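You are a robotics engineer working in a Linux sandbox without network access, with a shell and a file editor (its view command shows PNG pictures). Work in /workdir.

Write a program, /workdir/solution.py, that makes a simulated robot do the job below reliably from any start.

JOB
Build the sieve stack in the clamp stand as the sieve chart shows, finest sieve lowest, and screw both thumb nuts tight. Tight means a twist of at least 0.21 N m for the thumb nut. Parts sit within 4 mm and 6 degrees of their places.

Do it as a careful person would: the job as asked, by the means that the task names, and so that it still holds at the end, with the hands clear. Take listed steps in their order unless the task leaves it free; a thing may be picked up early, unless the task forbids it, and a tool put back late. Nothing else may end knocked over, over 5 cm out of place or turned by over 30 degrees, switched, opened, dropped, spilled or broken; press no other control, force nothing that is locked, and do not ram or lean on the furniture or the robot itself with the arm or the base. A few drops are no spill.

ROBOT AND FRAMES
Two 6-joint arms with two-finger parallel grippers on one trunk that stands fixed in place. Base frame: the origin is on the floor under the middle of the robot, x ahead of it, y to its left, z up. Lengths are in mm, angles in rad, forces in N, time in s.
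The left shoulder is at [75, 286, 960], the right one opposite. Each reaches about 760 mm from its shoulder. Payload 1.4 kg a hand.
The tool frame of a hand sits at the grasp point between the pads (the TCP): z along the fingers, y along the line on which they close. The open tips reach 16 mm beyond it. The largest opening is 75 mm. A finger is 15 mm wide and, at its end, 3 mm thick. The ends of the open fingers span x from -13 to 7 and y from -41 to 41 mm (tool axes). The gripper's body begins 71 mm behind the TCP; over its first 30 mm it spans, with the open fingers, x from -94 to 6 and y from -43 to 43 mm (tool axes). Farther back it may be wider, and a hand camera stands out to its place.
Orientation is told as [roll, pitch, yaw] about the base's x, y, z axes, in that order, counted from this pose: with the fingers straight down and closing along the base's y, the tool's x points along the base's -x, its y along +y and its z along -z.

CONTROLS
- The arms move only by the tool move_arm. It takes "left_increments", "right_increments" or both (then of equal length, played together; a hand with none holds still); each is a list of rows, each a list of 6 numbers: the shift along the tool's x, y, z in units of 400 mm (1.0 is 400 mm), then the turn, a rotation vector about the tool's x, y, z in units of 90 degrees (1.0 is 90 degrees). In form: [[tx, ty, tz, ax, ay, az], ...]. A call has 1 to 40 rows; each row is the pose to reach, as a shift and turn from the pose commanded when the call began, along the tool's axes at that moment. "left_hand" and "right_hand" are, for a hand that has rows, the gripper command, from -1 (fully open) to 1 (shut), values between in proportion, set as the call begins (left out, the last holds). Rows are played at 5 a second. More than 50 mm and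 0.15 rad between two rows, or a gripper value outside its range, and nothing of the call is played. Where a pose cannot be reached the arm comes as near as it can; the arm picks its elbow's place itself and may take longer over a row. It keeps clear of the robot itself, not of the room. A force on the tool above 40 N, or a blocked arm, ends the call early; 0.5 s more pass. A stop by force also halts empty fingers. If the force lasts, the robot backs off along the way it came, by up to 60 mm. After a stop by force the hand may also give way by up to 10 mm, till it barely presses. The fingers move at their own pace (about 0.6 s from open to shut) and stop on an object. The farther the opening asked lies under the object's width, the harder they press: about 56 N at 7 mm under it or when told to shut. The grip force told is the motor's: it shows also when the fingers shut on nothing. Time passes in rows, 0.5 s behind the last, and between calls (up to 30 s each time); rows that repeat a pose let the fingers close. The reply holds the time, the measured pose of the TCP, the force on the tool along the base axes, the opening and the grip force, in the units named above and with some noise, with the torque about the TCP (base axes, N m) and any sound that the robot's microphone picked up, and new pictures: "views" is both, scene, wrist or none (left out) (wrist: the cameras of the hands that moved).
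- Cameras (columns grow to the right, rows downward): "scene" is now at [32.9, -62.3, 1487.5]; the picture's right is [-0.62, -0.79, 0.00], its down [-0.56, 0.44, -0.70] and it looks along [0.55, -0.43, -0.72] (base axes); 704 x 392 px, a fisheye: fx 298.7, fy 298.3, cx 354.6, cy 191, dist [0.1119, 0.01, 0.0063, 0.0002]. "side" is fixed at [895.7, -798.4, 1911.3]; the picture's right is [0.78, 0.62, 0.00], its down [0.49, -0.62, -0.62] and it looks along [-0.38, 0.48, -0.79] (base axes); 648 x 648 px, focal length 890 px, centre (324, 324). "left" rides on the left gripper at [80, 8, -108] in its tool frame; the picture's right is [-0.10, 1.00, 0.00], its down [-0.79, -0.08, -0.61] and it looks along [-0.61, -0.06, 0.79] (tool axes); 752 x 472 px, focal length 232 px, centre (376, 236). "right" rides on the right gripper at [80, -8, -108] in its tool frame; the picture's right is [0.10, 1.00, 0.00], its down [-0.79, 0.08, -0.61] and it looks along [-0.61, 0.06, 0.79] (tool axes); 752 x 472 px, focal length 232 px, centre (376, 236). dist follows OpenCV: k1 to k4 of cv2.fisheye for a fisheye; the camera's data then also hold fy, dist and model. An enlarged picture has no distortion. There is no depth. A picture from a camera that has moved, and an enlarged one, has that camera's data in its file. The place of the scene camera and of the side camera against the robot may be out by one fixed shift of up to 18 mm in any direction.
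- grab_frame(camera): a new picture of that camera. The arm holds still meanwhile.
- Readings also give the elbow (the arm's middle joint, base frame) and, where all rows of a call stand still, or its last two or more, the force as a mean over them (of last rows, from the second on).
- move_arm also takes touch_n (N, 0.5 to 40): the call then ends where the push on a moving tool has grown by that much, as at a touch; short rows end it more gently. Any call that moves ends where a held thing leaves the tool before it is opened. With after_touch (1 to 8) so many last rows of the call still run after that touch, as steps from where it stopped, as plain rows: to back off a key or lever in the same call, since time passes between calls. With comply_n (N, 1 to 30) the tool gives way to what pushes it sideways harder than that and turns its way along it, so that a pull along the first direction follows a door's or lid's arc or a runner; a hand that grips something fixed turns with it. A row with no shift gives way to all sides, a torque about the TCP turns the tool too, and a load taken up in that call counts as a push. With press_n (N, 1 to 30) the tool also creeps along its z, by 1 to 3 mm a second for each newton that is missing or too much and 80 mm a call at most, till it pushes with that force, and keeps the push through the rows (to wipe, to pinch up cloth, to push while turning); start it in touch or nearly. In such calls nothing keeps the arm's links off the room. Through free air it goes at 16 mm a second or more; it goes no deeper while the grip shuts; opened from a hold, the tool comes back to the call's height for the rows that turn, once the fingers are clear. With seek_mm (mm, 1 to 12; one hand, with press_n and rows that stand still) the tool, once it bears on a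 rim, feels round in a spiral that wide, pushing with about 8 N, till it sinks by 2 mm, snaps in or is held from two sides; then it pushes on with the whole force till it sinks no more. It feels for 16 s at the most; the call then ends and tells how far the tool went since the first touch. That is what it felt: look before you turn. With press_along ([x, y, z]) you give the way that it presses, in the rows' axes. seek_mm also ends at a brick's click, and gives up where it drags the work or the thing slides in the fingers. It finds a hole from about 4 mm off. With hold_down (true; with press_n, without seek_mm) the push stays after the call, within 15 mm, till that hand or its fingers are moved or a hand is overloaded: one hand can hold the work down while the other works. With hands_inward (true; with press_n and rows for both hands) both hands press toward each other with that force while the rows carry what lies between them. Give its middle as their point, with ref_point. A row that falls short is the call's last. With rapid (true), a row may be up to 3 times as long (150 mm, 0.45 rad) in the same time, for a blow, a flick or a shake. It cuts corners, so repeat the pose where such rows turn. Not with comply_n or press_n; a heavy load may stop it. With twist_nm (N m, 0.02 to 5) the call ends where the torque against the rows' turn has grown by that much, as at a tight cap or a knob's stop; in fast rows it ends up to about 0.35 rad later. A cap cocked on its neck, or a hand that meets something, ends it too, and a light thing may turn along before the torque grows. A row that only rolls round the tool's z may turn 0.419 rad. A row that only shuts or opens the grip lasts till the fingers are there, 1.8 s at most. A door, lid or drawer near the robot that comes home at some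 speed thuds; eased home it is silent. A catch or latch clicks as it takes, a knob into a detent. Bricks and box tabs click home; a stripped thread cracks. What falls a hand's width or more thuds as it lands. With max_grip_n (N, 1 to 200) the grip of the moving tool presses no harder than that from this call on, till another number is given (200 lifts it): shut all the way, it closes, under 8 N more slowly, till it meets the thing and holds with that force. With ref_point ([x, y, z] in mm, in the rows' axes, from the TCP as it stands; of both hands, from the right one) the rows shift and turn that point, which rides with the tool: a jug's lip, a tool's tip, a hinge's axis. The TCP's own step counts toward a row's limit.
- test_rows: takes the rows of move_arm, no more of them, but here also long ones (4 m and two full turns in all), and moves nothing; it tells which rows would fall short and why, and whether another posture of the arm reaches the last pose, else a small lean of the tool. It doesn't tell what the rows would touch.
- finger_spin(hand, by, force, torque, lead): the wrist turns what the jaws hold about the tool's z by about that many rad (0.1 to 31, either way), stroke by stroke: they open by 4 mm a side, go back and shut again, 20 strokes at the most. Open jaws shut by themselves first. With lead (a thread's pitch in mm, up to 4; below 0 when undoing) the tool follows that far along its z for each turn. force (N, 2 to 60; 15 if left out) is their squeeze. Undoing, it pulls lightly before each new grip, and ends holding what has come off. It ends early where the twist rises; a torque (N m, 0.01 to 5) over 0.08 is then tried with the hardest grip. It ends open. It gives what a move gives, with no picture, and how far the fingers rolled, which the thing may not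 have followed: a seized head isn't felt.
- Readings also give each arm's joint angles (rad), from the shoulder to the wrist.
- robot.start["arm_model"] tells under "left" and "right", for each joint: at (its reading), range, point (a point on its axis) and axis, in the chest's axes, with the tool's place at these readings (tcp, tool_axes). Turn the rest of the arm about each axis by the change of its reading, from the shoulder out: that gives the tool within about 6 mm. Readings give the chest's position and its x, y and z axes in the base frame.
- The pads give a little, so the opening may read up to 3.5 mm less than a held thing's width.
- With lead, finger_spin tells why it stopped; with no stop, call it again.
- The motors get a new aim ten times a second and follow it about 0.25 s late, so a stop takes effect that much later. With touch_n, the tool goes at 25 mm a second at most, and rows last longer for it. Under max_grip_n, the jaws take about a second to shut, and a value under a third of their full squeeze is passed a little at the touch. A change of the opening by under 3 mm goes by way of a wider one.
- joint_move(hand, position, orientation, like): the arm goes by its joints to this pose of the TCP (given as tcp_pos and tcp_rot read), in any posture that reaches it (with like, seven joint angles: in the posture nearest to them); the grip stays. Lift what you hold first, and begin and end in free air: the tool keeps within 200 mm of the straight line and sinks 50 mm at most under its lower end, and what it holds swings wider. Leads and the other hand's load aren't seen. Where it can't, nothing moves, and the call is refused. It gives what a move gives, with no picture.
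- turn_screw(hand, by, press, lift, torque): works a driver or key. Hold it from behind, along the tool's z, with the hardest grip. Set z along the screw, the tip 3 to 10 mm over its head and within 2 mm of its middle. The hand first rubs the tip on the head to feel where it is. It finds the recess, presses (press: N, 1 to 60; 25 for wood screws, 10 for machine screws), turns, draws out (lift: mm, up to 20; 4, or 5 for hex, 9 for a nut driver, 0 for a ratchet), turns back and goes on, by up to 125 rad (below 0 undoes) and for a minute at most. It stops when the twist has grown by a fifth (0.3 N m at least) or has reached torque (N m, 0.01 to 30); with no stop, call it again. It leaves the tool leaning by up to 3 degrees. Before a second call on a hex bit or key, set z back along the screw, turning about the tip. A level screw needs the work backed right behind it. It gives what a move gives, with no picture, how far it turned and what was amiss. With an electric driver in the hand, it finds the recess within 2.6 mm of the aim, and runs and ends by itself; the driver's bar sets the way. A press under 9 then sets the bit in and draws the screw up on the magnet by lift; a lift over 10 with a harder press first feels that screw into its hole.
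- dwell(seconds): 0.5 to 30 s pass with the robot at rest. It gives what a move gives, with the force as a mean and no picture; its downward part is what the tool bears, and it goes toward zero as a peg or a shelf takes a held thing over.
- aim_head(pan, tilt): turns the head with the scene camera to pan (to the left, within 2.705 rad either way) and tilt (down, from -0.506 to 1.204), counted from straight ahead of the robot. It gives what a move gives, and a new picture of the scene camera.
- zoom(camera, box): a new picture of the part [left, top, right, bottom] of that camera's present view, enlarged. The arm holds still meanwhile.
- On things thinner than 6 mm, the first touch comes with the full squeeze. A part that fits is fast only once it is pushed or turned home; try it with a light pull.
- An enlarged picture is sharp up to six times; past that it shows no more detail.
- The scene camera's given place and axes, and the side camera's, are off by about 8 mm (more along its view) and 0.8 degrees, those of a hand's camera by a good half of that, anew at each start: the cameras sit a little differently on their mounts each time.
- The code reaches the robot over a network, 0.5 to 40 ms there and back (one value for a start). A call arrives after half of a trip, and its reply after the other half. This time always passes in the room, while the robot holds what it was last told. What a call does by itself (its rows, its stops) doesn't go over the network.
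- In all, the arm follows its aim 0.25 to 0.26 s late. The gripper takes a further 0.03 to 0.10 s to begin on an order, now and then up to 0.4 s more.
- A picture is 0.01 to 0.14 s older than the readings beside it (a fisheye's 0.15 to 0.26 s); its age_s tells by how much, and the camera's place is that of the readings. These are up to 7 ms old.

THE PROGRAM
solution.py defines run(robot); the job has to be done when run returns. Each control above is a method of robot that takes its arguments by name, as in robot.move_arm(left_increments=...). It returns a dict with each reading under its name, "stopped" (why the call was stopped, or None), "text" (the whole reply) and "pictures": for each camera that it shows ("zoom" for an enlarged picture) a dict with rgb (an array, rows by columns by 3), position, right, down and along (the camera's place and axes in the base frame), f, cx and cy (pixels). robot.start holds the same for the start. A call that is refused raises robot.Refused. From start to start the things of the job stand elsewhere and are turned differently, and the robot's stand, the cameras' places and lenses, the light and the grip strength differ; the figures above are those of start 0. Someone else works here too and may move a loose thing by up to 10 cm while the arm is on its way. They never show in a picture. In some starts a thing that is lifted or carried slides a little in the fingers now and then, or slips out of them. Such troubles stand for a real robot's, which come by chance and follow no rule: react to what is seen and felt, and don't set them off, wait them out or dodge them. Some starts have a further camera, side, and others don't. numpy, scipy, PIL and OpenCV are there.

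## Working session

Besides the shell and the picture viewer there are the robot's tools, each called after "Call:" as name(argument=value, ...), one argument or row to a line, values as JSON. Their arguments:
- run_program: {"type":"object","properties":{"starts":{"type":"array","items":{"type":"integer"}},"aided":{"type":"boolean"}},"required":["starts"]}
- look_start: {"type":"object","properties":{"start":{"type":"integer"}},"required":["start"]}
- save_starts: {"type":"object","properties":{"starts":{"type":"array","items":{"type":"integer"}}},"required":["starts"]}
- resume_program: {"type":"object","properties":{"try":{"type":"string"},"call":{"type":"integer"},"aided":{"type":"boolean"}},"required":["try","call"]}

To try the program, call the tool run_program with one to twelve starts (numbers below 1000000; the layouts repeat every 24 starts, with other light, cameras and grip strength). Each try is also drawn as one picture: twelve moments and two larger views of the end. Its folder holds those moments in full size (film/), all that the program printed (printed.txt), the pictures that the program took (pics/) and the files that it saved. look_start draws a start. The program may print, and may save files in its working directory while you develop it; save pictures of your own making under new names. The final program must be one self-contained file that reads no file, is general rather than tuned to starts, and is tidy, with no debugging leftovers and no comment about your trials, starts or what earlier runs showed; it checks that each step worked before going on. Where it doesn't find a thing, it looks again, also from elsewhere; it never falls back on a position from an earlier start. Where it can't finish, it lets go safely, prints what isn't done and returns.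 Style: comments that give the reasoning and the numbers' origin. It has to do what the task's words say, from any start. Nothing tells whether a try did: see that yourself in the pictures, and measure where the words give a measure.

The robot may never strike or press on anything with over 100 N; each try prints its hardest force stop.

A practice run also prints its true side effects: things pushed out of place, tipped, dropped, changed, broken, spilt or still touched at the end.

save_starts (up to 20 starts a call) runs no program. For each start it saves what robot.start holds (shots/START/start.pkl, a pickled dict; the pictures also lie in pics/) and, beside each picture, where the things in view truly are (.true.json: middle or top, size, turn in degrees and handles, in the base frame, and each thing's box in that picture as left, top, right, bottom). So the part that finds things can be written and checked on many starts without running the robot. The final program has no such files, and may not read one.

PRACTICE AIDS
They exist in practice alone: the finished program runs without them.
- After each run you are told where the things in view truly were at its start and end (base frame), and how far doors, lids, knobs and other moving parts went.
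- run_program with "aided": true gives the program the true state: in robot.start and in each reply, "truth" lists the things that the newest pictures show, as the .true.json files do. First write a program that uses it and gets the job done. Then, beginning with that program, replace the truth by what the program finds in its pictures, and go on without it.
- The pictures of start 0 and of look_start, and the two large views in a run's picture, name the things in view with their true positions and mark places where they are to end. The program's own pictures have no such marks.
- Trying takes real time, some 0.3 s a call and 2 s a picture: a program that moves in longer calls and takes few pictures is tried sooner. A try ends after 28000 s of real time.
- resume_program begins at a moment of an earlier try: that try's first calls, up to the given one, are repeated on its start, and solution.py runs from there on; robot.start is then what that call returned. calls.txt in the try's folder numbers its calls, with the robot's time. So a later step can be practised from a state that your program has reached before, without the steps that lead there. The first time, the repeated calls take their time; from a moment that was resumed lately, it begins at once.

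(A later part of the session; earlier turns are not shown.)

Call:
run_program(
  starts=[240,241,242,243,244,245,246,247,248,249,250,251],
)

```text
start 240: the program ran to its end; ended at 1972 s after 1100 calls; force stops 0; side effects: none; picture: runs/050_start240/film.png
truly, at the start (base frame, mm): sieve pan middle [571.0, 13.0, 790.0], turned -97.0 degrees; test sieve middle [424.0, 1.0, 790.0], turned -14.0 degrees; test sieve middle [468.0, -374.0, 790.0], turned -65.0 degrees; test sieve middle [527.0, 103.0, 790.0], turned -38.0 degrees; test sieve middle [457.0, -93.0, 790.0], turned -123.0 degrees; test sieve middle [560.0, -290.0, 790.0], turned -87.0 degrees; test sieve middle [417.0, 94.0, 790.0], turned -76.0 degrees; sieve lid middle [449.0, -494.0, 786.0], turned 25.0 degrees; clamp bar middle [396.0, -223.0, 781.0], turned -85.0 degrees; spacer sleeve middle [403.0, -387.0, 783.0], turned -10.0 degrees; spacer sleeve middle [494.0, -4.0, 783.0], turned -66.0 degrees; thumb nut middle [491.0, -290.0, 782.0], turned -104.0 degrees; thumb nut middle [598.0, -370.0, 782.0], turned -17.0 degrees; clamp stand middle [565.0, -140.0, 898.0], turned -90.0 degrees
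truly, at the end (base frame, mm): sieve pan middle [563.0, -138.0, 804.0], turned -125.0 degrees; test sieve middle [562.0, -139.0, 828.0], turned -40.0 degrees; test sieve middle [562.0, -139.0, 852.0], turned -56.0 degrees; test sieve middle [562.0, -139.0, 875.0], turned -76.0 degrees; test sieve middle [561.0, -140.0, 899.0], turned -150.0 degrees; test sieve middle [562.0, -139.0, 923.0], turned -88.0 degrees; test sieve middle [562.0, -139.0, 947.0], turned -113.0 degrees; sieve lid middle [561.0, -139.0, 967.0], turned 67.0 degrees; clamp bar middle [563.0, -138.0, 984.0], turned 87.0 degrees; spacer sleeve middle [560.0, -196.0, 998.0], turned 11.0 degrees; spacer sleeve middle [565.0, -81.0, 998.0], turned -84.0 degrees; thumb nut middle [565.0, -81.0, 1013.0], turned 11.0 degrees; thumb nut middle [561.0, -197.0, 1014.0], turned 0.0 degrees
truly, parts that move: low spot switch turns from -18 (shut) to 18 (open) degrees: 18 at the start, 18 to 18 on the way, 18 at the end; high spot switch turns from -18 (shut) to 18 (open) degrees: 18 at the start, 18 to 18 on the way, 18 at the end; light bar switch turns from -18 (shut) to 18 (open) degrees: 18 at the start, 18 to 18 on the way, 18 at the end
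A nut is tight at 0.75 N m.
A nut is tight at 0.65 N m.
The stack is built and both nuts are tight.

start 241: the program ran to its end; ended at 1983 s after 1052 calls; force stops 0; side effects: none; picture: runs/050_start241/film.png
truly, at the start (base frame, mm): sieve pan middle [481.0, 47.0, 790.0], turned 166.0 degrees; test sieve middle [371.0, 44.0, 790.0], turned -99.0 degrees; test sieve middle [491.0, -449.0, 790.0], turned 13.0 degrees; test sieve middle [473.0, 148.0, 790.0], turned -100.0 degrees; test sieve middle [372.0, -36.0, 790.0], turned -94.0 degrees; test sieve middle [503.0, -340.0, 790.0], turned 129.0 degrees; test sieve middle [367.0, 131.0, 790.0], turned -73.0 degrees; sieve lid middle [384.0, -302.0, 786.0], turned 134.0 degrees; clamp bar middle [362.0, -163.0, 781.0], turned -90.0 degrees; spacer sleeve middle [448.0, -73.0, 783.0], turned -90.0 degrees; spacer sleeve middle [430.0, -121.0, 783.0], turned -134.0 degrees; thumb nut middle [362.0, -393.0, 782.0], turned 28.0 degrees; thumb nut middle [412.0, -173.0, 782.0], turned 162.0 degrees; clamp stand middle [515.0, -90.0, 898.0], turned -90.0 degrees; sieve chart middle [640.0, -215.0, 803.0], turned -90.0 degrees
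truly, at the end (base frame, mm): sieve pan middle [514.0, -90.0, 804.0], turned 167.0 degrees; test sieve middle [514.0, -90.0, 828.0], turned -137.0 degrees; test sieve middle [513.0, -90.0, 852.0], turned 40.0 degrees; test sieve middle [513.0, -91.0, 875.0], turned -88.0 degrees; test sieve middle [514.0, -90.0, 899.0], turned -129.0 degrees; test sieve middle [515.0, -90.0, 923.0], turned 141.0 degrees; test sieve middle [515.0, -90.0, 947.0], turned -111.0 degrees; sieve lid middle [515.0, -90.0, 967.0], turned 159.0 degrees; clamp bar middle [513.0, -89.0, 984.0], turned 88.0 degrees; spacer sleeve middle [515.0, -32.0, 997.0], turned -81.0 degrees; spacer sleeve middle [511.0, -148.0, 998.0], turned -143.0 degrees; thumb nut middle [512.0, -148.0, 1014.0], turned 64.0 degrees; thumb nut middle [516.0, -32.0, 1013.0], turned -128.0 degrees
truly, parts that move: low spot switch turns from -18 (shut) to 18 (open) degrees: 18 at the start, 18 to 18 on the way, 18 at the end; light bar switch turns from -18 (shut) to 18 (open) degrees: 18 at the start, 18 to 18 on the way, 18 at the end
A nut is tight at 0.58 N m.
A nut is tight at 0.73 N m.
The stack is built and both nuts are tight.

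start 242: the program ran to its end; ended at 1972 s after 1045 calls; force stops 0; side effects: none; picture: runs/050_start242/film.png
truly, at the start (base frame, mm): sieve pan middle [608.0, 46.0, 790.0], turned 169.0 degrees; test sieve middle [516.0, 44.0, 790.0], turned 92.0 degrees; test sieve middle [594.0, -392.0, 790.0], turned 106.0 degrees; test sieve middle [577.0, 159.0, 790.0], turned 31.0 degrees; test sieve middle [470.0, -69.0, 790.0], turned -88.0 degrees; test sieve middle [564.0, -280.0, 790.0], turned 106.0 degrees; test sieve middle [475.0, 131.0, 790.0], turned 66.0 degrees; sieve lid middle [410.0, -324.0, 786.0], turned 77.0 degrees; clamp bar middle [418.0, -194.0, 781.0], turned -97.0 degrees; spacer sleeve middle [423.0, 53.0, 783.0], turned 28.0 degrees; spacer sleeve middle [470.0, -168.0, 783.0], turned -69.0 degrees; thumb nut middle [483.0, -271.0, 782.0], turned -162.0 degrees; thumb nut middle [403.0, -397.0, 782.0], turned -148.0 degrees; clamp stand middle [565.0, -90.0, 898.0], turned -90.0 degrees
truly, at the end (base frame, mm): sieve pan middle [556.0, -94.0, 804.0], turned 159.0 degrees; test sieve middle [556.0, -94.0, 828.0], turned 55.0 degrees; test sieve middle [555.0, -94.0, 852.0], turned 118.0 degrees; test sieve middle [556.0, -94.0, 875.0], turned 22.0 degrees; test sieve middle [556.0, -94.0, 899.0], turned -112.0 degrees; test sieve middle [557.0, -94.0, 923.0], turned 102.0 degrees; test sieve middle [557.0, -94.0, 947.0], turned 32.0 degrees; sieve lid middle [558.0, -94.0, 967.0], turned 95.0 degrees; clamp bar middle [557.0, -93.0, 984.0], turned 81.0 degrees; spacer sleeve middle [566.0, -36.0, 997.0], turned -4.0 degrees; spacer sleeve middle [547.0, -151.0, 998.0], turned -80.0 degrees; thumb nut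 middle [566.0, -36.0, 1013.0], turned -81.0 degrees; thumb nut middle [548.0, -151.0, 1014.0], turned -124.0 degrees
truly, parts that move: low spot switch turns from -18 (shut) to 18 (open) degrees: 18 at the start, 18 to 18 on the way, 18 at the end; high spot switch turns from -18 (shut) to 18 (open) degrees: 18 at the start, 18 to 18 on the way, 18 at the end; light bar switch turns from -18 (shut) to 18 (open) degrees: 18 at the start, 18 to 18 on the way, 18 at the end
A nut is tight at 0.58 N m.
A nut is tight at 0.53 N m.
The stack is built and both nuts are tight.

start 243: the program ran to its end; ended at 1994 s after 1052 calls; force stops 0; side effects: none; picture: runs/050_start243/film.png
truly, at the start (base frame, mm): sieve pan middle [489.0, 188.0, 790.0], turned -10.0 degrees; test sieve middle [383.0, 203.0, 790.0], turned 162.0 degrees; test sieve middle [487.0, -175.0, 790.0], turned -88.0 degrees; test sieve middle [473.0, 277.0, 790.0], turned -176.0 degrees; test sieve middle [335.0, 112.0, 790.0], turned -86.0 degrees; test sieve middle [467.0, -78.0, 790.0], turned -88.0 degrees; test sieve middle [378.0, 295.0, 790.0], turned 129.0 degrees; sieve lid middle [362.0, -254.0, 786.0], turned -122.0 degrees; clamp bar middle [310.0, -65.0, 781.0], turned 93.0 degrees; spacer sleeve middle [378.0, -3.0, 783.0], turned 175.0 degrees; spacer sleeve middle [376.0, 44.0, 783.0], turned 30.0 degrees; thumb nut middle [487.0, -274.0, 782.0], turned 20.0 degrees; thumb nut middle [357.0, -178.0, 782.0], turned 4.0 degrees; clamp stand middle [465.0, 60.0, 898.0], turned -90.0 degrees; sieve chart middle [577.0, -26.0, 803.0], turned -89.0 degrees
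truly, at the end (base frame, mm): sieve pan middle [465.0, 61.0, 804.0], turned -8.0 degrees; test sieve middle [465.0, 61.0, 828.0], turned 170.0 degrees; test sieve middle [465.0, 62.0, 852.0], turned -98.0 degrees; test sieve middle [465.0, 62.0, 875.0], turned 176.0 degrees; test sieve middle [465.0, 62.0, 899.0], turned -63.0 degrees; test sieve middle [465.0, 63.0, 923.0], turned -108.0 degrees; test sieve middle [465.0, 63.0, 947.0], turned 110.0 degrees; sieve lid middle [465.0, 63.0, 967.0], turned -110.0 degrees; clamp bar middle [466.0, 62.0, 984.0], turned 86.0 degrees; spacer sleeve middle [462.0, 4.0, 998.0], turned 162.0 degrees; spacer sleeve middle [470.0, 119.0, 998.0], turned 24.0 degrees; thumb nut middle [463.0, 4.0, 1014.0], turned 48.0 degrees; thumb nut middle [469.0, 119.0, 1013.0], turned 136.0 degrees
truly, parts that move: low spot switch turns from -18 (shut) to 18 (open) degrees: 18 at the start, 18 to 18 on the way, 18 at the end; light bar switch turns from -18 (shut) to 18 (open) degrees: 18 at the start, 18 to 18 on the way, 18 at the end; high spot switch turns from -18 (shut) to 18 (open) degrees: 18 at the start, 18 to 18 on the way, 18 at the end
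A nut is tight at 0.58 N m.
A nut is tight at 0.79 N m.
The stack is built and both nuts are tight.

start 244: the program ran to its end; ended at 2082 s after 1102 calls; force stops 0; side effects: none; picture: runs/050_start244/film.png
truly, at the start (base frame, mm): sieve pan middle [509.0, 138.0, 790.0], turned -87.0 degrees; test sieve middle [406.0, 145.0, 790.0], turned -111.0 degrees; test sieve middle [546.0, -213.0, 790.0], turned 87.0 degrees; test sieve middle [543.0, 232.0, 790.0], turned 0.0 degrees; test sieve middle [396.0, 55.0, 790.0], turned -106.0 degrees; test sieve middle [516.0, -115.0, 790.0], turned -95.0 degrees; test sieve middle [447.0, 239.0, 790.0], turned -88.0 degrees; sieve lid middle [371.0, -310.0, 786.0], turned -5.0 degrees; clamp bar middle [372.0, -83.0, 781.0], turned -92.0 degrees; spacer sleeve middle [448.0, -177.0, 783.0], turned -60.0 degrees; spacer sleeve middle [367.0, -216.0, 783.0], turned 123.0 degrees; thumb nut middle [438.0, -98.0, 782.0], turned 20.0 degrees; thumb nut middle [532.0, -351.0, 782.0], turned 110.0 degrees
truly, at the end (base frame, mm): sieve pan middle [510.0, 9.0, 804.0], turned -82.0 degrees; test sieve middle [510.0, 8.0, 828.0], turned -103.0 degrees; test sieve middle [511.0, 8.0, 852.0], turned 77.0 degrees; test sieve middle [511.0, 8.0, 875.0], turned -10.0 degrees; test sieve middle [510.0, 9.0, 899.0], turned -82.0 degrees; test sieve middle [510.0, 9.0, 923.0], turned -103.0 degrees; test sieve middle [511.0, 9.0, 947.0], turned -104.0 degrees; sieve lid middle [511.0, 9.0, 967.0], turned 13.0 degrees; clamp bar middle [510.0, 9.0, 984.0], turned -97.0 degrees; spacer sleeve middle [503.0, -48.0, 998.0], turned -47.0 degrees; spacer sleeve middle [517.0, 67.0, 998.0], turned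 148.0 degrees; thumb nut middle [517.0, 67.0, 1013.0], turned 130.0 degrees; thumb nut middle [503.0, -48.0, 1014.0], turned 139.0 degrees
truly, parts that move: low spot switch turns from -18 (shut) to 18 (open) degrees: 18 at the start, 18 to 18 on the way, 18 at the end; high spot switch turns from -18 (shut) to 18 (open) degrees: 18 at the start, 18 to 18 on the way, 18 at the end; light bar switch turns from -18 (shut) to 18 (open) degrees: 18 at the start, 18 to 18 on the way, 18 at the end
Could not fit the sleeve: the sleeve is not where it was seen before.
A nut is tight at 0.60 N m.
A nut is tight at 0.72 N m.
The stack is built and both nuts are tight.

start 245: the program ran to its end; ended at 1960 s after 1061 calls; force stops 0; side effects: none; picture: runs/050_start245/film.png
truly, at the start (base frame, mm): sieve pan middle [473.0, 147.0, 790.0], turned -14.0 degrees; test sieve middle [323.0, 139.0, 790.0], turned 2.0 degrees; test sieve middle [420.0, -257.0, 790.0], turned -109.0 degrees; test sieve middle [408.0, 237.0, 790.0], turned 23.0 degrees; test sieve middle [348.0, 46.0, 790.0], turned -70.0 degrees; test sieve middle [470.0, -136.0, 790.0], turned -92.0 degrees; test sieve middle [310.0, 231.0, 790.0], turned -132.0 degrees; sieve lid middle [321.0, -207.0, 786.0], turned 28.0 degrees; clamp bar middle [315.0, -78.0, 781.0], turned -90.0 degrees; spacer sleeve middle [481.0, 254.0, 783.0], turned 93.0 degrees; spacer sleeve middle [326.0, -282.0, 783.0], turned 143.0 degrees; thumb nut middle [369.0, -112.0, 782.0], turned -101.0 degrees; thumb nut middle [393.0, -187.0, 782.0], turned 72.0 degrees; clamp stand middle [465.0, 10.0, 898.0], turned -90.0 degrees; sieve chart middle [584.0, -85.0, 803.0], turned -92.0 degrees
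truly, at the end (base frame, mm): sieve pan middle [465.0, 9.0, 804.0], turned -2.0 degrees; test sieve middle [465.0, 9.0, 828.0], turned 25.0 degrees; test sieve middle [465.0, 8.0, 852.0], turned -107.0 degrees; test sieve middle [465.0, 9.0, 875.0], turned 26.0 degrees; test sieve middle [464.0, 9.0, 899.0], turned -32.0 degrees; test sieve middle [464.0, 9.0, 923.0], turned -106.0 degrees; test sieve middle [465.0, 9.0, 947.0], turned -126.0 degrees; sieve lid middle [465.0, 9.0, 967.0], turned 27.0 degrees; clamp bar middle [465.0, 9.0, 984.0], turned -93.0 degrees; spacer sleeve middle [462.0, -48.0, 998.0], turned 53.0 degrees; spacer sleeve middle [467.0, 67.0, 998.0], turned -137.0 degrees; thumb nut middle [467.0, 67.0, 1013.0], turned -11.0 degrees; thumb nut middle [462.0, -49.0, 1014.0], turned 85.0 degrees
truly, parts that move: low spot switch turns from -18 (shut) to 18 (open) degrees: 18 at the start, 18 to 18 on the way, 18 at the end; light bar switch turns from -18 (shut) to 18 (open) degrees: 18 at the start, 18 to 18 on the way, 18 at the end
A nut is tight at 0.84 N m.
A nut is tight at 0.63 N m.
The stack is built and both nuts are tight.

start 246: the program ran to its end; ended at 2047 s after 1093 calls; force stops 0; side effects: none; picture: runs/050_start246/film.png
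truly, at the start (base frame, mm): sieve pan middle [587.0, 48.0, 790.0], turned -69.0 degrees; test sieve middle [459.0, 46.0, 790.0], turned -88.0 degrees; test sieve middle [585.0, -386.0, 790.0], turned 114.0 degrees; test sieve middle [563.0, 140.0, 790.0], turned -71.0 degrees; test sieve middle [453.0, -53.0, 790.0], turned -100.0 degrees; test sieve middle [563.0, -218.0, 790.0], turned -89.0 degrees; test sieve middle [467.0, 129.0, 790.0], turned 81.0 degrees; sieve lid middle [478.0, -453.0, 786.0], turned 150.0 degrees; clamp bar middle [411.0, -184.0, 781.0], turned -81.0 degrees; spacer sleeve middle [480.0, -114.0, 783.0], turned 171.0 degrees; spacer sleeve middle [473.0, -352.0, 783.0], turned 108.0 degrees; thumb nut middle [577.0, -313.0, 782.0], turned -26.0 degrees; thumb nut middle [474.0, -163.0, 782.0], turned -82.0 degrees; clamp stand middle [565.0, -90.0, 898.0], turned -90.0 degrees
truly, at the end (base frame, mm): sieve pan middle [564.0, -90.0, 804.0], turned -35.0 degrees; test sieve middle [564.0, -91.0, 828.0], turned -120.0 degrees; test sieve middle [564.0, -91.0, 852.0], turned 135.0 degrees; test sieve middle [564.0, -91.0, 875.0], turned -71.0 degrees; test sieve middle [564.0, -91.0, 899.0], turned -127.0 degrees; test sieve middle [564.0, -91.0, 923.0], turned -87.0 degrees; test sieve middle [564.0, -91.0, 947.0], turned 51.0 degrees; sieve lid middle [565.0, -91.0, 967.0], turned -172.0 degrees; clamp bar middle [564.0, -90.0, 984.0], turned 88.0 degrees; spacer sleeve middle [566.0, -32.0, 998.0], turned 148.0 degrees; spacer sleeve middle [561.0, -148.0, 998.0], turned 40.0 degrees; thumb nut middle [562.0, -148.0, 1014.0], turned -8.0 degrees; thumb nut middle [565.0, -32.0, 1013.0], turned 23.0 degrees
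truly, parts that move: low spot switch turns from -18 (shut) to 18 (open) degrees: 18 at the start, 18 to 18 on the way, 18 at the end; high spot switch turns from -18 (shut) to 18 (open) degrees: 18 at the start, 18 to 18 on the way, 18 at the end; light bar switch turns from -18 (shut) to 18 (open) degrees: 18 at the start, 18 to 18 on the way, 18 at the end
Could not fit the sleeve: the sleeve does not lie in the fingers as it was taken.
Could not fit the sleeve: the right hand has lost its hold.
A nut is tight at 0.48 N m.
A nut is tight at 0.88 N m.
The stack is built and both nuts are tight.

start 247: the program ran to its end; ended at 2071 s after 1115 calls; force stops 0; side effects: none; picture: runs/050_start247/film.png
truly, at the start (base frame, mm): sieve pan middle [563.0, 193.0, 790.0], turned -93.0 degrees; test sieve middle [411.0, 194.0, 790.0], turned -101.0 degrees; test sieve middle [591.0, -224.0, 790.0], turned 13.0 degrees; test sieve middle [575.0, 289.0, 790.0], turned -161.0 degrees; test sieve middle [565.0, -125.0, 790.0], turned -79.0 degrees; test sieve middle [428.0, -287.0, 790.0], turned -1.0 degrees; test sieve middle [433.0, 280.0, 790.0], turned 71.0 degrees; sieve lid middle [423.0, -158.0, 786.0], turned -88.0 degrees; clamp bar middle [417.0, -40.0, 781.0], turned -85.0 degrees; spacer sleeve middle [489.0, 47.0, 783.0], turned -58.0 degrees; spacer sleeve middle [498.0, -231.0, 783.0], turned 176.0 degrees; thumb nut middle [487.0, 129.0, 782.0], turned 42.0 degrees; thumb nut middle [493.0, -128.0, 782.0], turned -109.0 degrees; clamp stand middle [565.0, 60.0, 898.0], turned -90.0 degrees
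truly, at the end (base frame, mm): sieve pan middle [555.0, 57.0, 804.0], turned -100.0 degrees; test sieve middle [555.0, 57.0, 828.0], turned -96.0 degrees; test sieve middle [555.0, 57.0, 852.0], turned 4.0 degrees; test sieve middle [556.0, 57.0, 875.0], turned -177.0 degrees; test sieve middle [556.0, 57.0, 899.0], turned -111.0 degrees; test sieve middle [556.0, 57.0, 923.0], turned 4.0 degrees; test sieve middle [557.0, 58.0, 947.0], turned 49.0 degrees; sieve lid middle [557.0, 58.0, 967.0], turned -66.0 degrees; clamp bar middle [556.0, 57.0, 984.0], turned 80.0 degrees; spacer sleeve middle [546.0, 0.0, 998.0], turned -66.0 degrees; spacer sleeve middle [566.0, 114.0, 997.0], turned -156.0 degrees; thumb nut middle [546.0, 0.0, 1014.0], turned 29.0 degrees; thumb nut middle [566.0, 114.0, 1013.0], turned -80.0 degrees
truly, parts that move: low spot switch turns from -18 (shut) to 18 (open) degrees: 18 at the start, 18 to 18 on the way, 18 at the end; high spot switch turns from -18 (shut) to 18 (open) degrees: 18 at the start, 18 to 18 on the way, 18 at the end; light bar switch turns from -18 (shut) to 18 (open) degrees: 18 at the start, 18 to 18 on the way, 18 at the end
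A nut is tight at 0.69 N m.
A nut is tight at 0.47 N m.
The stack is built and both nuts are tight.

start 248: the program ran to its end; ended at 1905 s after 990 calls; force stops 0; side effects: none; picture: runs/050_start248/film.png
truly, at the start (base frame, mm): sieve pan middle [560.0, 35.0, 790.0], turned -84.0 degrees; test sieve middle [388.0, 47.0, 790.0], turned -97.0 degrees; test sieve middle [398.0, -360.0, 790.0], turned 124.0 degrees; test sieve middle [523.0, 121.0, 790.0], turned 101.0 degrees; test sieve middle [410.0, -36.0, 790.0], turned -98.0 degrees; test sieve middle [508.0, -215.0, 790.0], turned 163.0 degrees; test sieve middle [380.0, 138.0, 790.0], turned -80.0 degrees; sieve lid middle [417.0, -264.0, 786.0], turned -160.0 degrees; clamp bar middle [342.0, -223.0, 781.0], turned -87.0 degrees; spacer sleeve middle [429.0, -140.0, 783.0], turned -123.0 degrees; spacer sleeve middle [459.0, 42.0, 783.0], turned 54.0 degrees; thumb nut middle [531.0, -328.0, 782.0], turned -40.0 degrees; thumb nut middle [490.0, -428.0, 782.0], turned -129.0 degrees; clamp stand middle [515.0, -90.0, 898.0], turned -90.0 degrees; sieve chart middle [634.0, -219.0, 803.0], turned -94.0 degrees
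truly, at the end (base frame, mm): sieve pan middle [516.0, -90.0, 804.0], turned -63.0 degrees; test sieve middle [516.0, -90.0, 828.0], turned -71.0 degrees; test sieve middle [516.0, -90.0, 852.0], turned 140.0 degrees; test sieve middle [515.0, -91.0, 875.0], turned 122.0 degrees; test sieve middle [515.0, -91.0, 899.0], turned -129.0 degrees; test sieve middle [515.0, -90.0, 923.0], turned 159.0 degrees; test sieve middle [516.0, -91.0, 947.0], turned -115.0 degrees; sieve lid middle [516.0, -91.0, 967.0], turned -143.0 degrees; clamp bar middle [515.0, -90.0, 984.0], turned 88.0 degrees; spacer sleeve middle [513.0, -147.0, 998.0], turned -129.0 degrees; spacer sleeve middle [516.0, -32.0, 998.0], turned 40.0 degrees; thumb nut middle [517.0, -32.0, 1013.0], turned 85.0 degrees; thumb nut middle [514.0, -148.0, 1014.0], turned -95.0 degrees
truly, parts that move: low spot switch turns from -18 (shut) to 18 (open) degrees: 18 at the start, 18 to 18 on the way, 18 at the end; light bar switch turns from -18 (shut) to 18 (open) degrees: 18 at the start, 18 to 18 on the way, 18 at the end; high spot switch turns from -18 (shut) to 18 (open) degrees: 18 at the start, 18 to 18 on the way, 18 at the end
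A nut is tight at 0.52 N m.
A nut is tight at 0.56 N m.
The stack is built and both nuts are tight.

start 249: the program ran to its end; ended at 2094 s after 1114 calls; force stops 0; side effects: none; picture: runs/050_start249/film.png
truly, at the start (base frame, mm): sieve pan middle [573.0, 31.0, 790.0], turned -87.0 degrees; test sieve middle [436.0, 77.0, 790.0], turned 168.0 degrees; test sieve middle [572.0, -412.0, 790.0], turned -51.0 degrees; test sieve middle [576.0, 150.0, 790.0], turned 170.0 degrees; test sieve middle [430.0, -18.0, 790.0], turned 105.0 degrees; test sieve middle [573.0, -215.0, 790.0], turned -91.0 degrees; test sieve middle [397.0, 157.0, 790.0], turned 90.0 degrees; sieve lid middle [408.0, -416.0, 786.0], turned -22.0 degrees; clamp bar middle [426.0, -193.0, 781.0], turned -103.0 degrees; spacer sleeve middle [491.0, -245.0, 783.0], turned 159.0 degrees; spacer sleeve middle [577.0, -310.0, 783.0], turned -93.0 degrees; thumb nut middle [448.0, -331.0, 782.0], turned 37.0 degrees; thumb nut middle [515.0, -319.0, 782.0], turned 64.0 degrees; clamp stand middle [565.0, -90.0, 898.0], turned -90.0 degrees
truly, at the end (base frame, mm): sieve pan middle [556.0, -94.0, 804.0], turned -63.0 degrees; test sieve middle [555.0, -93.0, 828.0], turned 124.0 degrees; test sieve middle [555.0, -94.0, 852.0], turned -40.0 degrees; test sieve middle [555.0, -94.0, 875.0], turned 157.0 degrees; test sieve middle [556.0, -95.0, 899.0], turned 68.0 degrees; test sieve middle [556.0, -95.0, 923.0], turned -99.0 degrees; test sieve middle [555.0, -95.0, 947.0], turned 46.0 degrees; sieve lid middle [556.0, -95.0, 967.0], turned 8.0 degrees; clamp bar middle [555.0, -93.0, 984.0], turned 80.0 degrees; spacer sleeve middle [565.0, -37.0,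 998.0], turned 168.0 degrees; spacer sleeve middle [544.0, -151.0, 998.0], turned -86.0 degrees; thumb nut middle [545.0, -151.0, 1014.0], turned 49.0 degrees; thumb nut middle [565.0, -37.0, 1013.0], turned 159.0 degrees
truly, parts that move: low spot switch turns from -18 (shut) to 18 (open) degrees: 18 at the start, 18 to 18 on the way, 18 at the end; high spot switch turns from -18 (shut) to 18 (open) degrees: 18 at the start, 18 to 18 on the way, 18 at the end; light bar switch turns from -18 (shut) to 18 (open) degrees: 18 at the start, 18 to 18 on the way, 18 at the end
Could not fit the bar: the bar is not in the fingers, which read 0 mm.
Could not fit the bar: the right hand has lost its hold.
A nut is tight at 0.48 N m.
A nut is tight at 0.57 N m.
The stack is built and both nuts are tight.

start 250: the program ran to its end; ended at 2451 s after 1317 calls; force stops 0; side effects: none; picture: runs/050_start250/film.png
truly, at the start (base frame, mm): sieve pan middle [606.0, 137.0, 790.0], turned -94.0 degrees; test sieve middle [441.0, 163.0, 790.0], turned -88.0 degrees; test sieve middle [564.0, -275.0, 790.0], turned 14.0 degrees; test sieve middle [580.0, 219.0, 790.0], turned -78.0 degrees; test sieve middle [447.0, 38.0, 790.0], turned -84.0 degrees; test sieve middle [565.0, -131.0, 790.0], turned -115.0 degrees; test sieve middle [460.0, 250.0, 790.0], turned -155.0 degrees; sieve lid middle [457.0, -224.0, 786.0], turned -104.0 degrees; clamp bar middle [415.0, -82.0, 781.0], turned -93.0 degrees; spacer sleeve middle [407.0, 105.0, 783.0], turned 99.0 degrees; spacer sleeve middle [593.0, -200.0, 783.0], turned -146.0 degrees; thumb nut middle [421.0, -310.0, 782.0], turned 42.0 degrees; thumb nut middle [468.0, -116.0, 782.0],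 turned 166.0 degrees; clamp stand middle [565.0, 10.0, 898.0], turned -90.0 degrees
truly, at the end (base frame, mm): sieve pan middle [559.0, 8.0, 804.0], turned -85.0 degrees; test sieve middle [559.0, 8.0, 828.0], turned -79.0 degrees; test sieve middle [558.0, 7.0, 852.0], turned 12.0 degrees; test sieve middle [558.0, 7.0, 875.0], turned -84.0 degrees; test sieve middle [558.0, 6.0, 899.0], turned -122.0 degrees; test sieve middle [558.0, 6.0, 923.0], turned -133.0 degrees; test sieve middle [557.0, 6.0, 947.0], turned -168.0 degrees; sieve lid middle [558.0, 6.0, 967.0], turned -96.0 degrees; clamp bar middle [559.0, 7.0, 984.0], turned -99.0 degrees; spacer sleeve middle [569.0, 65.0, 997.0], turned 93.0 degrees; spacer sleeve middle [550.0, -49.0, 998.0], turned -137.0 degrees; thumb nut middle [551.0, -50.0, 1014.0], turned 47.0 degrees; thumb nut middle [568.0, 65.0, 1013.0], turned -115.0 degrees
truly, parts that move: low spot switch turns from -18 (shut) to 18 (open) degrees: 18 at the start, 18 to 18 on the way, 18 at the end; light bar switch turns from -18 (shut) to 18 (open) degrees: 18 at the start, 18 to 18 on the way, 18 at the end
Could not fit the 0.25 mm sieve: the 0.25 mm sieve is not where it was seen before.
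Could not fit the 0.25 mm sieve: the 0.25 mm sieve is not where it was seen before.
Could not fit the 0.25 mm sieve: the 0.25 mm sieve has fallen over where no hand can turn it up.
Could not fit the 0.25 mm sieve: what looked like the 0.25 mm sieve is something else.
Could not fit the 0.25 mm sieve: the right arm has no free way.
Could not fit the 0.25 mm sieve: the right arm has no free way.
Could not fit the 0.25 mm sieve: what looked like the 0.25 mm sieve is something else.
A nut is tight at 0.65 N m.
A nut is tight at 0.64 N m.
The stack is built and both nuts are tight.

start 251: the program ran to its end; ended at 2200 s after 1147 calls; force stops 0; side effects: none; picture: runs/050_start251/film.png
truly, at the start (base frame, mm): sieve pan middle [470.0, 90.0, 790.0], turned 114.0 degrees; test sieve middle [385.0, 97.0, 790.0], turned -99.0 degrees; test sieve middle [521.0, -321.0, 790.0], turned -77.0 degrees; test sieve middle [541.0, 180.0, 790.0], turned -85.0 degrees; test sieve middle [421.0, -18.0, 790.0], turned -93.0 degrees; test sieve middle [520.0, -177.0, 790.0], turned -90.0 degrees; test sieve middle [459.0, 196.0, 790.0], turned 169.0 degrees; sieve lid middle [385.0, -268.0, 786.0], turned -91.0 degrees; clamp bar middle [361.0, -144.0, 781.0], turned -90.0 degrees; spacer sleeve middle [317.0, 133.0, 783.0], turned 116.0 degrees; spacer sleeve middle [409.0, -342.0, 783.0], turned -50.0 degrees; thumb nut middle [424.0, -205.0, 782.0], turned -111.0 degrees; thumb nut middle [450.0, -266.0, 782.0], turned 76.0 degrees; clamp stand middle [515.0, -40.0, 898.0], turned -90.0 degrees
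truly, at the end (base frame, mm): sieve pan middle [515.0, -41.0, 804.0], turned 132.0 degrees; test sieve middle [515.0, -41.0, 828.0], turned -73.0 degrees; test sieve middle [515.0, -42.0, 852.0], turned -67.0 degrees; test sieve middle [514.0, -41.0, 875.0], turned -70.0 degrees; test sieve middle [514.0, -41.0, 899.0], turned -126.0 degrees; test sieve middle [514.0, -40.0, 923.0], turned -95.0 degrees; test sieve middle [514.0, -41.0, 947.0], turned 169.0 degrees; sieve lid middle [515.0, -41.0, 967.0], turned -70.0 degrees; clamp bar middle [515.0, -40.0, 984.0], turned -92.0 degrees; spacer sleeve middle [517.0, 18.0, 997.0], turned 112.0 degrees; spacer sleeve middle [512.0, -97.0, 998.0], turned 97.0 degrees; thumb nut middle [516.0, 18.0, 1013.0], turned -65.0 degrees; thumb nut middle [513.0, -98.0, 1014.0], turned 94.0 degrees
truly, parts that move: low spot switch turns from -18 (shut) to 18 (open) degrees: 18 at the start, 18 to 18 on the way, 18 at the end; high spot switch turns from -18 (shut) to 18 (open) degrees: 18 at the start, 18 to 18 on the way, 18 at the end; light bar switch turns from -18 (shut) to 18 (open) degrees: 18 at the start, 18 to 18 on the way, 18 at the end
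Could not fit the bar: the right hand has lost its hold.
Could not fit the sleeve: the right hand has lost its hold.
A nut is tight at 0.64 N m.
A nut is tight at 0.72 N m.
The stack is built and both nuts are tight.
```

```bash
cd /workdir && md5sum solution.py && cat src/*.py | md5sum && ls runs | tail -15 && cat runs/050_start250/printed.txt | head -60
```

```text
aae8e6e08ec6c24fb2d6c3178b6ff2cc  solution.py
aae8e6e08ec6c24fb2d6c3178b6ff2cc  -
047_start219
048_start188
049_start188
050_start240
050_start241
050_start242
050_start243
050_start244
050_start245
050_start246
050_start247
050_start248
050_start249
050_start250
050_start251
Could not fit the 0.25 mm sieve: the 0.25 mm sieve is not where it was seen before.
Could not fit the 0.25 mm sieve: the 0.25 mm sieve is not where it was seen before.
Could not fit the 0.25 mm sieve: the 0.25 mm sieve has fallen over where no hand can turn it up.
Could not fit the 0.25 mm sieve: what looked like the 0.25 mm sieve is something else.
Could not fit the 0.25 mm sieve: the right arm has no free way.
Could not fit the 0.25 mm sieve: the right arm has no free way.
Could not fit the 0.25 mm sieve: what looked like the 0.25 mm sieve is something else.
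A nut is tight at 0.65 N m.
A nut is tight at 0.64 N m.
The stack is built and both nuts are tight.
```

View /workdir/runs/050_start250/film.png

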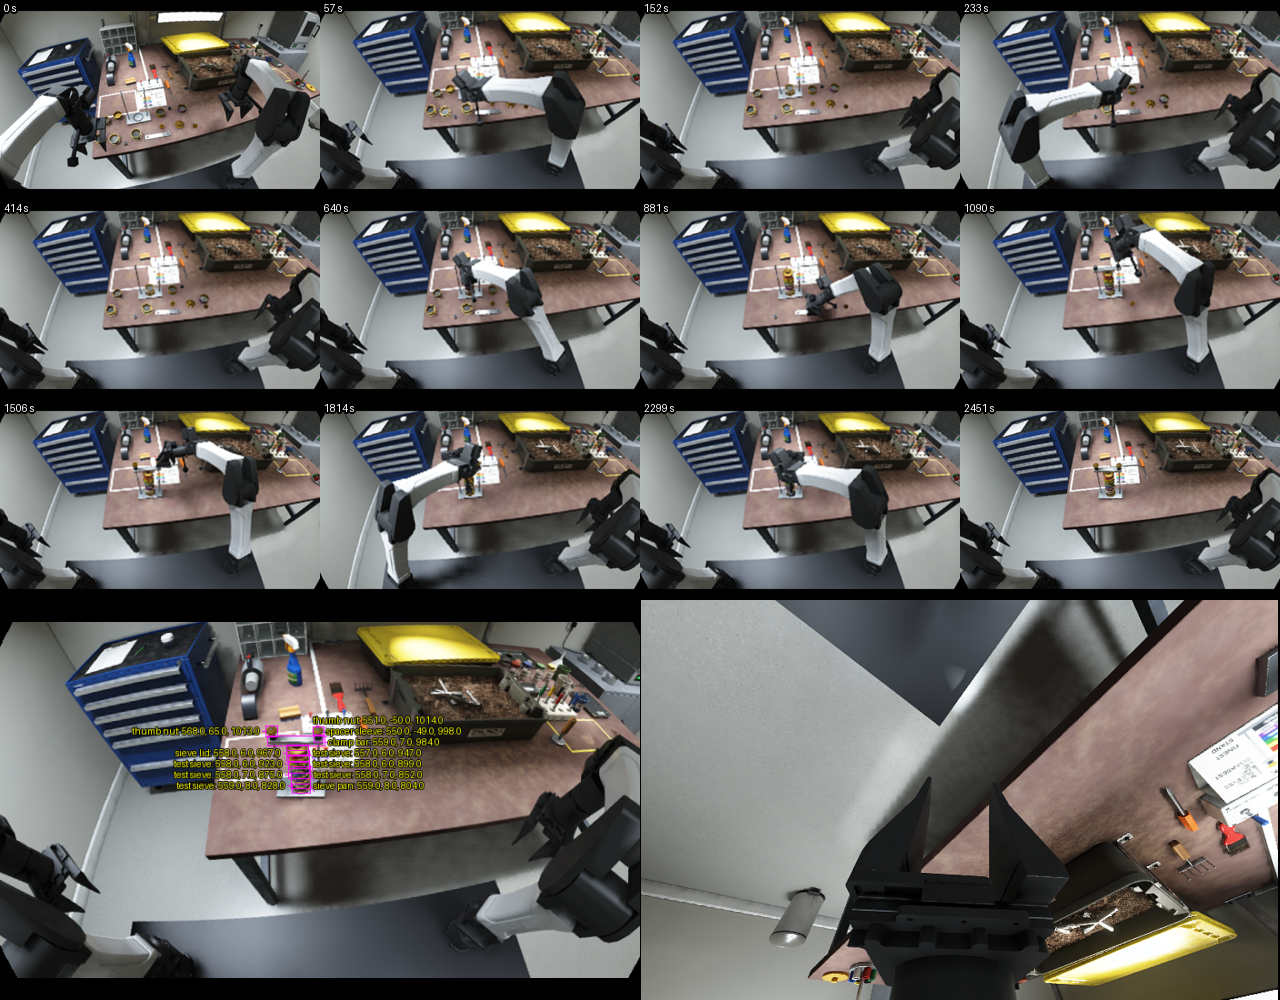

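```bash
cd /workdir && ls runs/050_start250/ && ls runs/050_start250/pics | head -150 | tr '\n' ' ' && sed -n 1,200p runs/050_start250/calls.txt | cut -c1-90 | awk '{printf "%s | ", $0} END {print ""}' | cut -c1-7000
```

```text
calls.txt
film
film.png
pics
printed.txt
solution.py
000_left.json 000_left.png 000_right.json 000_right.png 000_scene.json 000_scene.png 000_side.json 000_side.png 004_scene.json 004_scene.png 005_zoom.json 005_zoom.png 006_zoom.json 006_zoom.png 007_zoom.json 007_zoom.png 008_zoom.json 008_zoom.png 009_zoom.json 009_zoom.png 010_zoom.json 010_zoom.png 011_zoom.json 011_zoom.png 012_zoom.json 012_zoom.png 015_zoom.json 015_zoom.png 018_zoom.json 018_zoom.png 019_zoom.json 019_zoom.png 023_zoom.json 023_zoom.png 027_zoom.json 027_zoom.png 028_zoom.json 028_zoom.png 035_zoom.json 035_zoom.png 037_zoom.json 037_zoom.png 039_zoom.json 039_zoom.png 040_zoom.json 040_zoom.png 045_zoom.json 045_zoom.png 048_zoom.json 048_zoom.png 051_zoom.json 051_zoom.png 056_zoom.json 056_zoom.png 059_zoom.json 059_zoom.png 064_zoom.json 064_zoom.png 068_zoom.json 068_zoom.png 070_zoom.json 070_zoom.png 072_zoom.json 072_zoom.png 075_zoom.json 075_zoom.png 080_zoom.json 080_zoom.png 082_zoom.json 082_zoom.png 086_zoom.json 086_zoom.png 089_zoom.json 089_zoom.png 092_zoom.json 092_zoom.png 097_zoom.json 097_zoom.png 1000_zoom.json 1000_zoom.png 1006_zoom.json 1006_zoom.png 1011_zoom.json 1011_zoom.png 1016_zoom.json 1016_zoom.png 1021_zoom.json 1021_zoom.png 1026_zoom.json 1026_zoom.png 102_zoom.json 102_zoom.png 1032_zoom.json 1032_zoom.png 1037_zoom.json 1037_zoom.png 1042_zoom.json 1042_zoom.png 1047_zoom.json 1047_zoom.png 1052_zoom.json 1052_zoom.png 1058_zoom.json 1058_zoom.png 1063_zoom.json 1063_zoom.png 1068_zoom.json 1068_zoom.png 1070_zoom.json 1070_zoom.png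 107_scene.json 107_scene.png 108_zoom.json 108_zoom.png 1092_zoom.json 1092_zoom.png 109_zoom.json 109_zoom.png 110_zoom.json 110_zoom.png 1115_zoom.json 1115_zoom.png 111_zoom.json 111_zoom.png 112_zoom.json 112_zoom.png 1137_zoom.json 1137_zoom.png 113_zoom.json 113_zoom.png 1148_zoom.json 1148_zoom.png 114_zoom.json 114_zoom.png 1150_zoom.json 1150_zoom.png 1152_zoom.json 1152_zoom.png 1154_zoom.json 1154_zoom.png 1156_zoom.json 1156_zoom.png 1158_zoom.json 1158_zoom.png 115_zoom.json 115_zoom.png 1160_zoom.json 1160_zoom.png 1162_zoom.json 1162_zoom.png 1 3.2 s move_arm | 2 5.9 s move_arm | 3 7.0 s aim_head | 4 7.1 s zoom | 5 7.1 s zoom | 6 7.1 s zoom | 7 7.2 s zoom | 8 7.2 s zoom | 9 7.2 s zoom | 10 7.2 s zoom | 11 7.2 s zoom | 12 15.3 s move_arm | 13 15.3 s zoom | 14 20.9 s move_arm | 15 21.0 s zoom | 16 31.6 s zoom | 17 36.9 s move_arm | 18 36.9 s zoom | 19 42.5 s move_arm | 20 47.4 s move_arm | 21 47.4 s zoom | 22 57.5 s zoom | 23 64.6 s move_arm | 24 69.6 s move_arm | 25 74.9 s move_arm | 26 75.0 s zoom | 27 76.4 s move_arm | 28 76.4 s zoom | 29 78.1 s move_arm | 30 78.1 s zoom | 31 78.3 s zoom | 32 83.9 s move_arm | 33 84.6 s move_arm | 34 86.3 s move_arm | 35 86.3 s zoom | 36 92.3 s move_arm | 37 92.3 s zoom | 38 94.1 s move_arm | 39 96.0 s move_arm | 40 96.0 s zoom | 41 97.2 s move_arm | 42 98.1 s move_arm | 43 99.0 s move_arm | 44 99.1 s zoom | 45 102.1 s move_arm | 46 103.0 s move_arm | 47 103.0 s zoom | 48 106.0 s move_arm | 49 107.3 s move_arm | 50 109.7 s move_arm | 51 109.7 s zoom | 52 112.8 s move_arm | 53 115.1 s move_arm | 54 115.1 s zoom | 55 116.5 s move_arm | 56 116.6 s zoom | 57 118.2 s move_arm | 58 118.2 s zoom | 59 119.2 s move_arm | 60 119.3 s zoom | 61 124.9 s move_arm | 62 125.6 s move_arm | 63 127.3 s move_arm | 64 127.3 s zoom | 65 130.1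 s move_arm | 66 130.1 s zoom | 67 132.0 s move_arm | 68 133.9 s move_arm | 69 133.9 s zoom | 70 135.3 s move_arm | 71 136.2 s move_arm | 72 136.2 s zoom | 73 137.4 s move_arm | 74 138.4 s move_arm | 75 138.4 s zoom | 76 140.0 s move_arm | 77 141.3 s move_arm | 78 143.7 s move_arm | 79 143.7 s zoom | 80 146.6 s move_arm | 81 151.8 s move_arm | 82 156.3 s move_arm | 83 156.3 s zoom | 84 161.5 s move_arm | 85 162.4 s move_arm | 86 163.3 s move_arm | 87 164.3 s aim_head | 88 164.3 s zoom | 89 164.4 s zoom | 90 164.4 s zoom | 91 164.4 s zoom | 92 164.4 s zoom | 93 164.5 s zoom | 94 164.5 s zoom | 95 164.5 s zoom | 96 175.1 s move_arm | 97 175.2 s zoom | 98 176.8 s zoom | 99 183.7 s move_arm | 100 188.7 s move_arm | 101 188.7 s zoom | 102 190.2 s zoom | 103 195.6 s move_arm | 104 196.7 s move_arm | 105 196.7 s zoom | 106 204.5 s move_arm | 107 206.8 s move_arm | 108 206.9 s zoom | 109 208.8 s move_arm | 110 209.8 s move_arm | 111 210.7 s move_arm | 112 211.6 s move_arm | 113 211.6 s zoom | 114 213.6 s move_arm | 115 217.3 s move_arm | 116 218.2 s move_arm | 117 219.1 s move_arm | 118 220.2 s aim_head | 119 220.2 s zoom | 120 220.2 s zoom | 121 220.2 s zoom | 122 220.2 s zoom | 123 220.3 s zoom | 124 220.3 s zoom | 125 220.3 s zoom | 126 220.3 s zoom | 127 230.9 s move_arm | 128 231.0 s zoom | 129 232.6 s zoom | 130 239.5 s move_arm | 131 244.5 s move_arm | 132 244.5 s zoom | 133 249.4 s zoom | 134 255.2 s move_arm | 135 255.9 s move_arm | 136 255.9 s zoom | 137 265.7 s move_arm | 138 266.6 s move_arm | 139 267.5 s move_arm | 140 268.6 s aim_head | 141 268.6 s zoom | 142 268.6 s zoom | 143 268.6 s zoom | 144 268.6 s zoom | 145 268.7 s zoom | 146 268.7 s zoom | 147 268.7 s zoom | 148 268.7 s zoom | 149 279.1 s move_arm | 150 279.1 s zoom | 151 280.7 s zoom | 152 284.4 s move_arm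 | 153 284.5 s zoom | 154 285.1 s zoom | 155 285.1 s zoom | 156 285.1 s zoom | 157 285.1 s zoom | 158 289.6 s move_arm | 159 294.6 s move_arm | 160 294.6 s zoom | 161 299.8 s zoom | 162 303.9 s move_arm | 163 304.0 s zoom | 164 305.1 s zoom | 165 305.1 s zoom | 166 305.1 s zoom | 167 305.1 s zoom | 168 308.6 s move_arm | 169 309.4 s move_arm | 170 309.4 s zoom | 171 318.9 s move_arm | 172 319.9 s move_arm | 173 320.8 s move_arm | 174 321.8 s aim_head | 175 321.8 s zoom | 176 321.9 s zoom | 177 321.9 s zoom | 178 321.9 s zoom | 179 321.9 s zoom | 180 321.9 s zoom | 181 322.0 s zoom | 182 322.0 s zoom | 183 332.6 s move_arm | 184 332.6 s zoom | 185 334.3 s zoom | 186 338.4 s move_arm | 187 338.4 s zoom | 188 339.0 s zoom | 189 339.0 s zoom | 190 339.0 s zoom | 191 339.1 s zoom | 192 343.6 s move_arm | 193 348.5 s move_arm | 194 348.5 s zoom | 195 354.3 s zoom | 196 358.4 s move_arm | 197 358.4 s zoom | 198 359.5 s zoom | 199 359.5 s zoom | 200 359.5 s zoom | 
```

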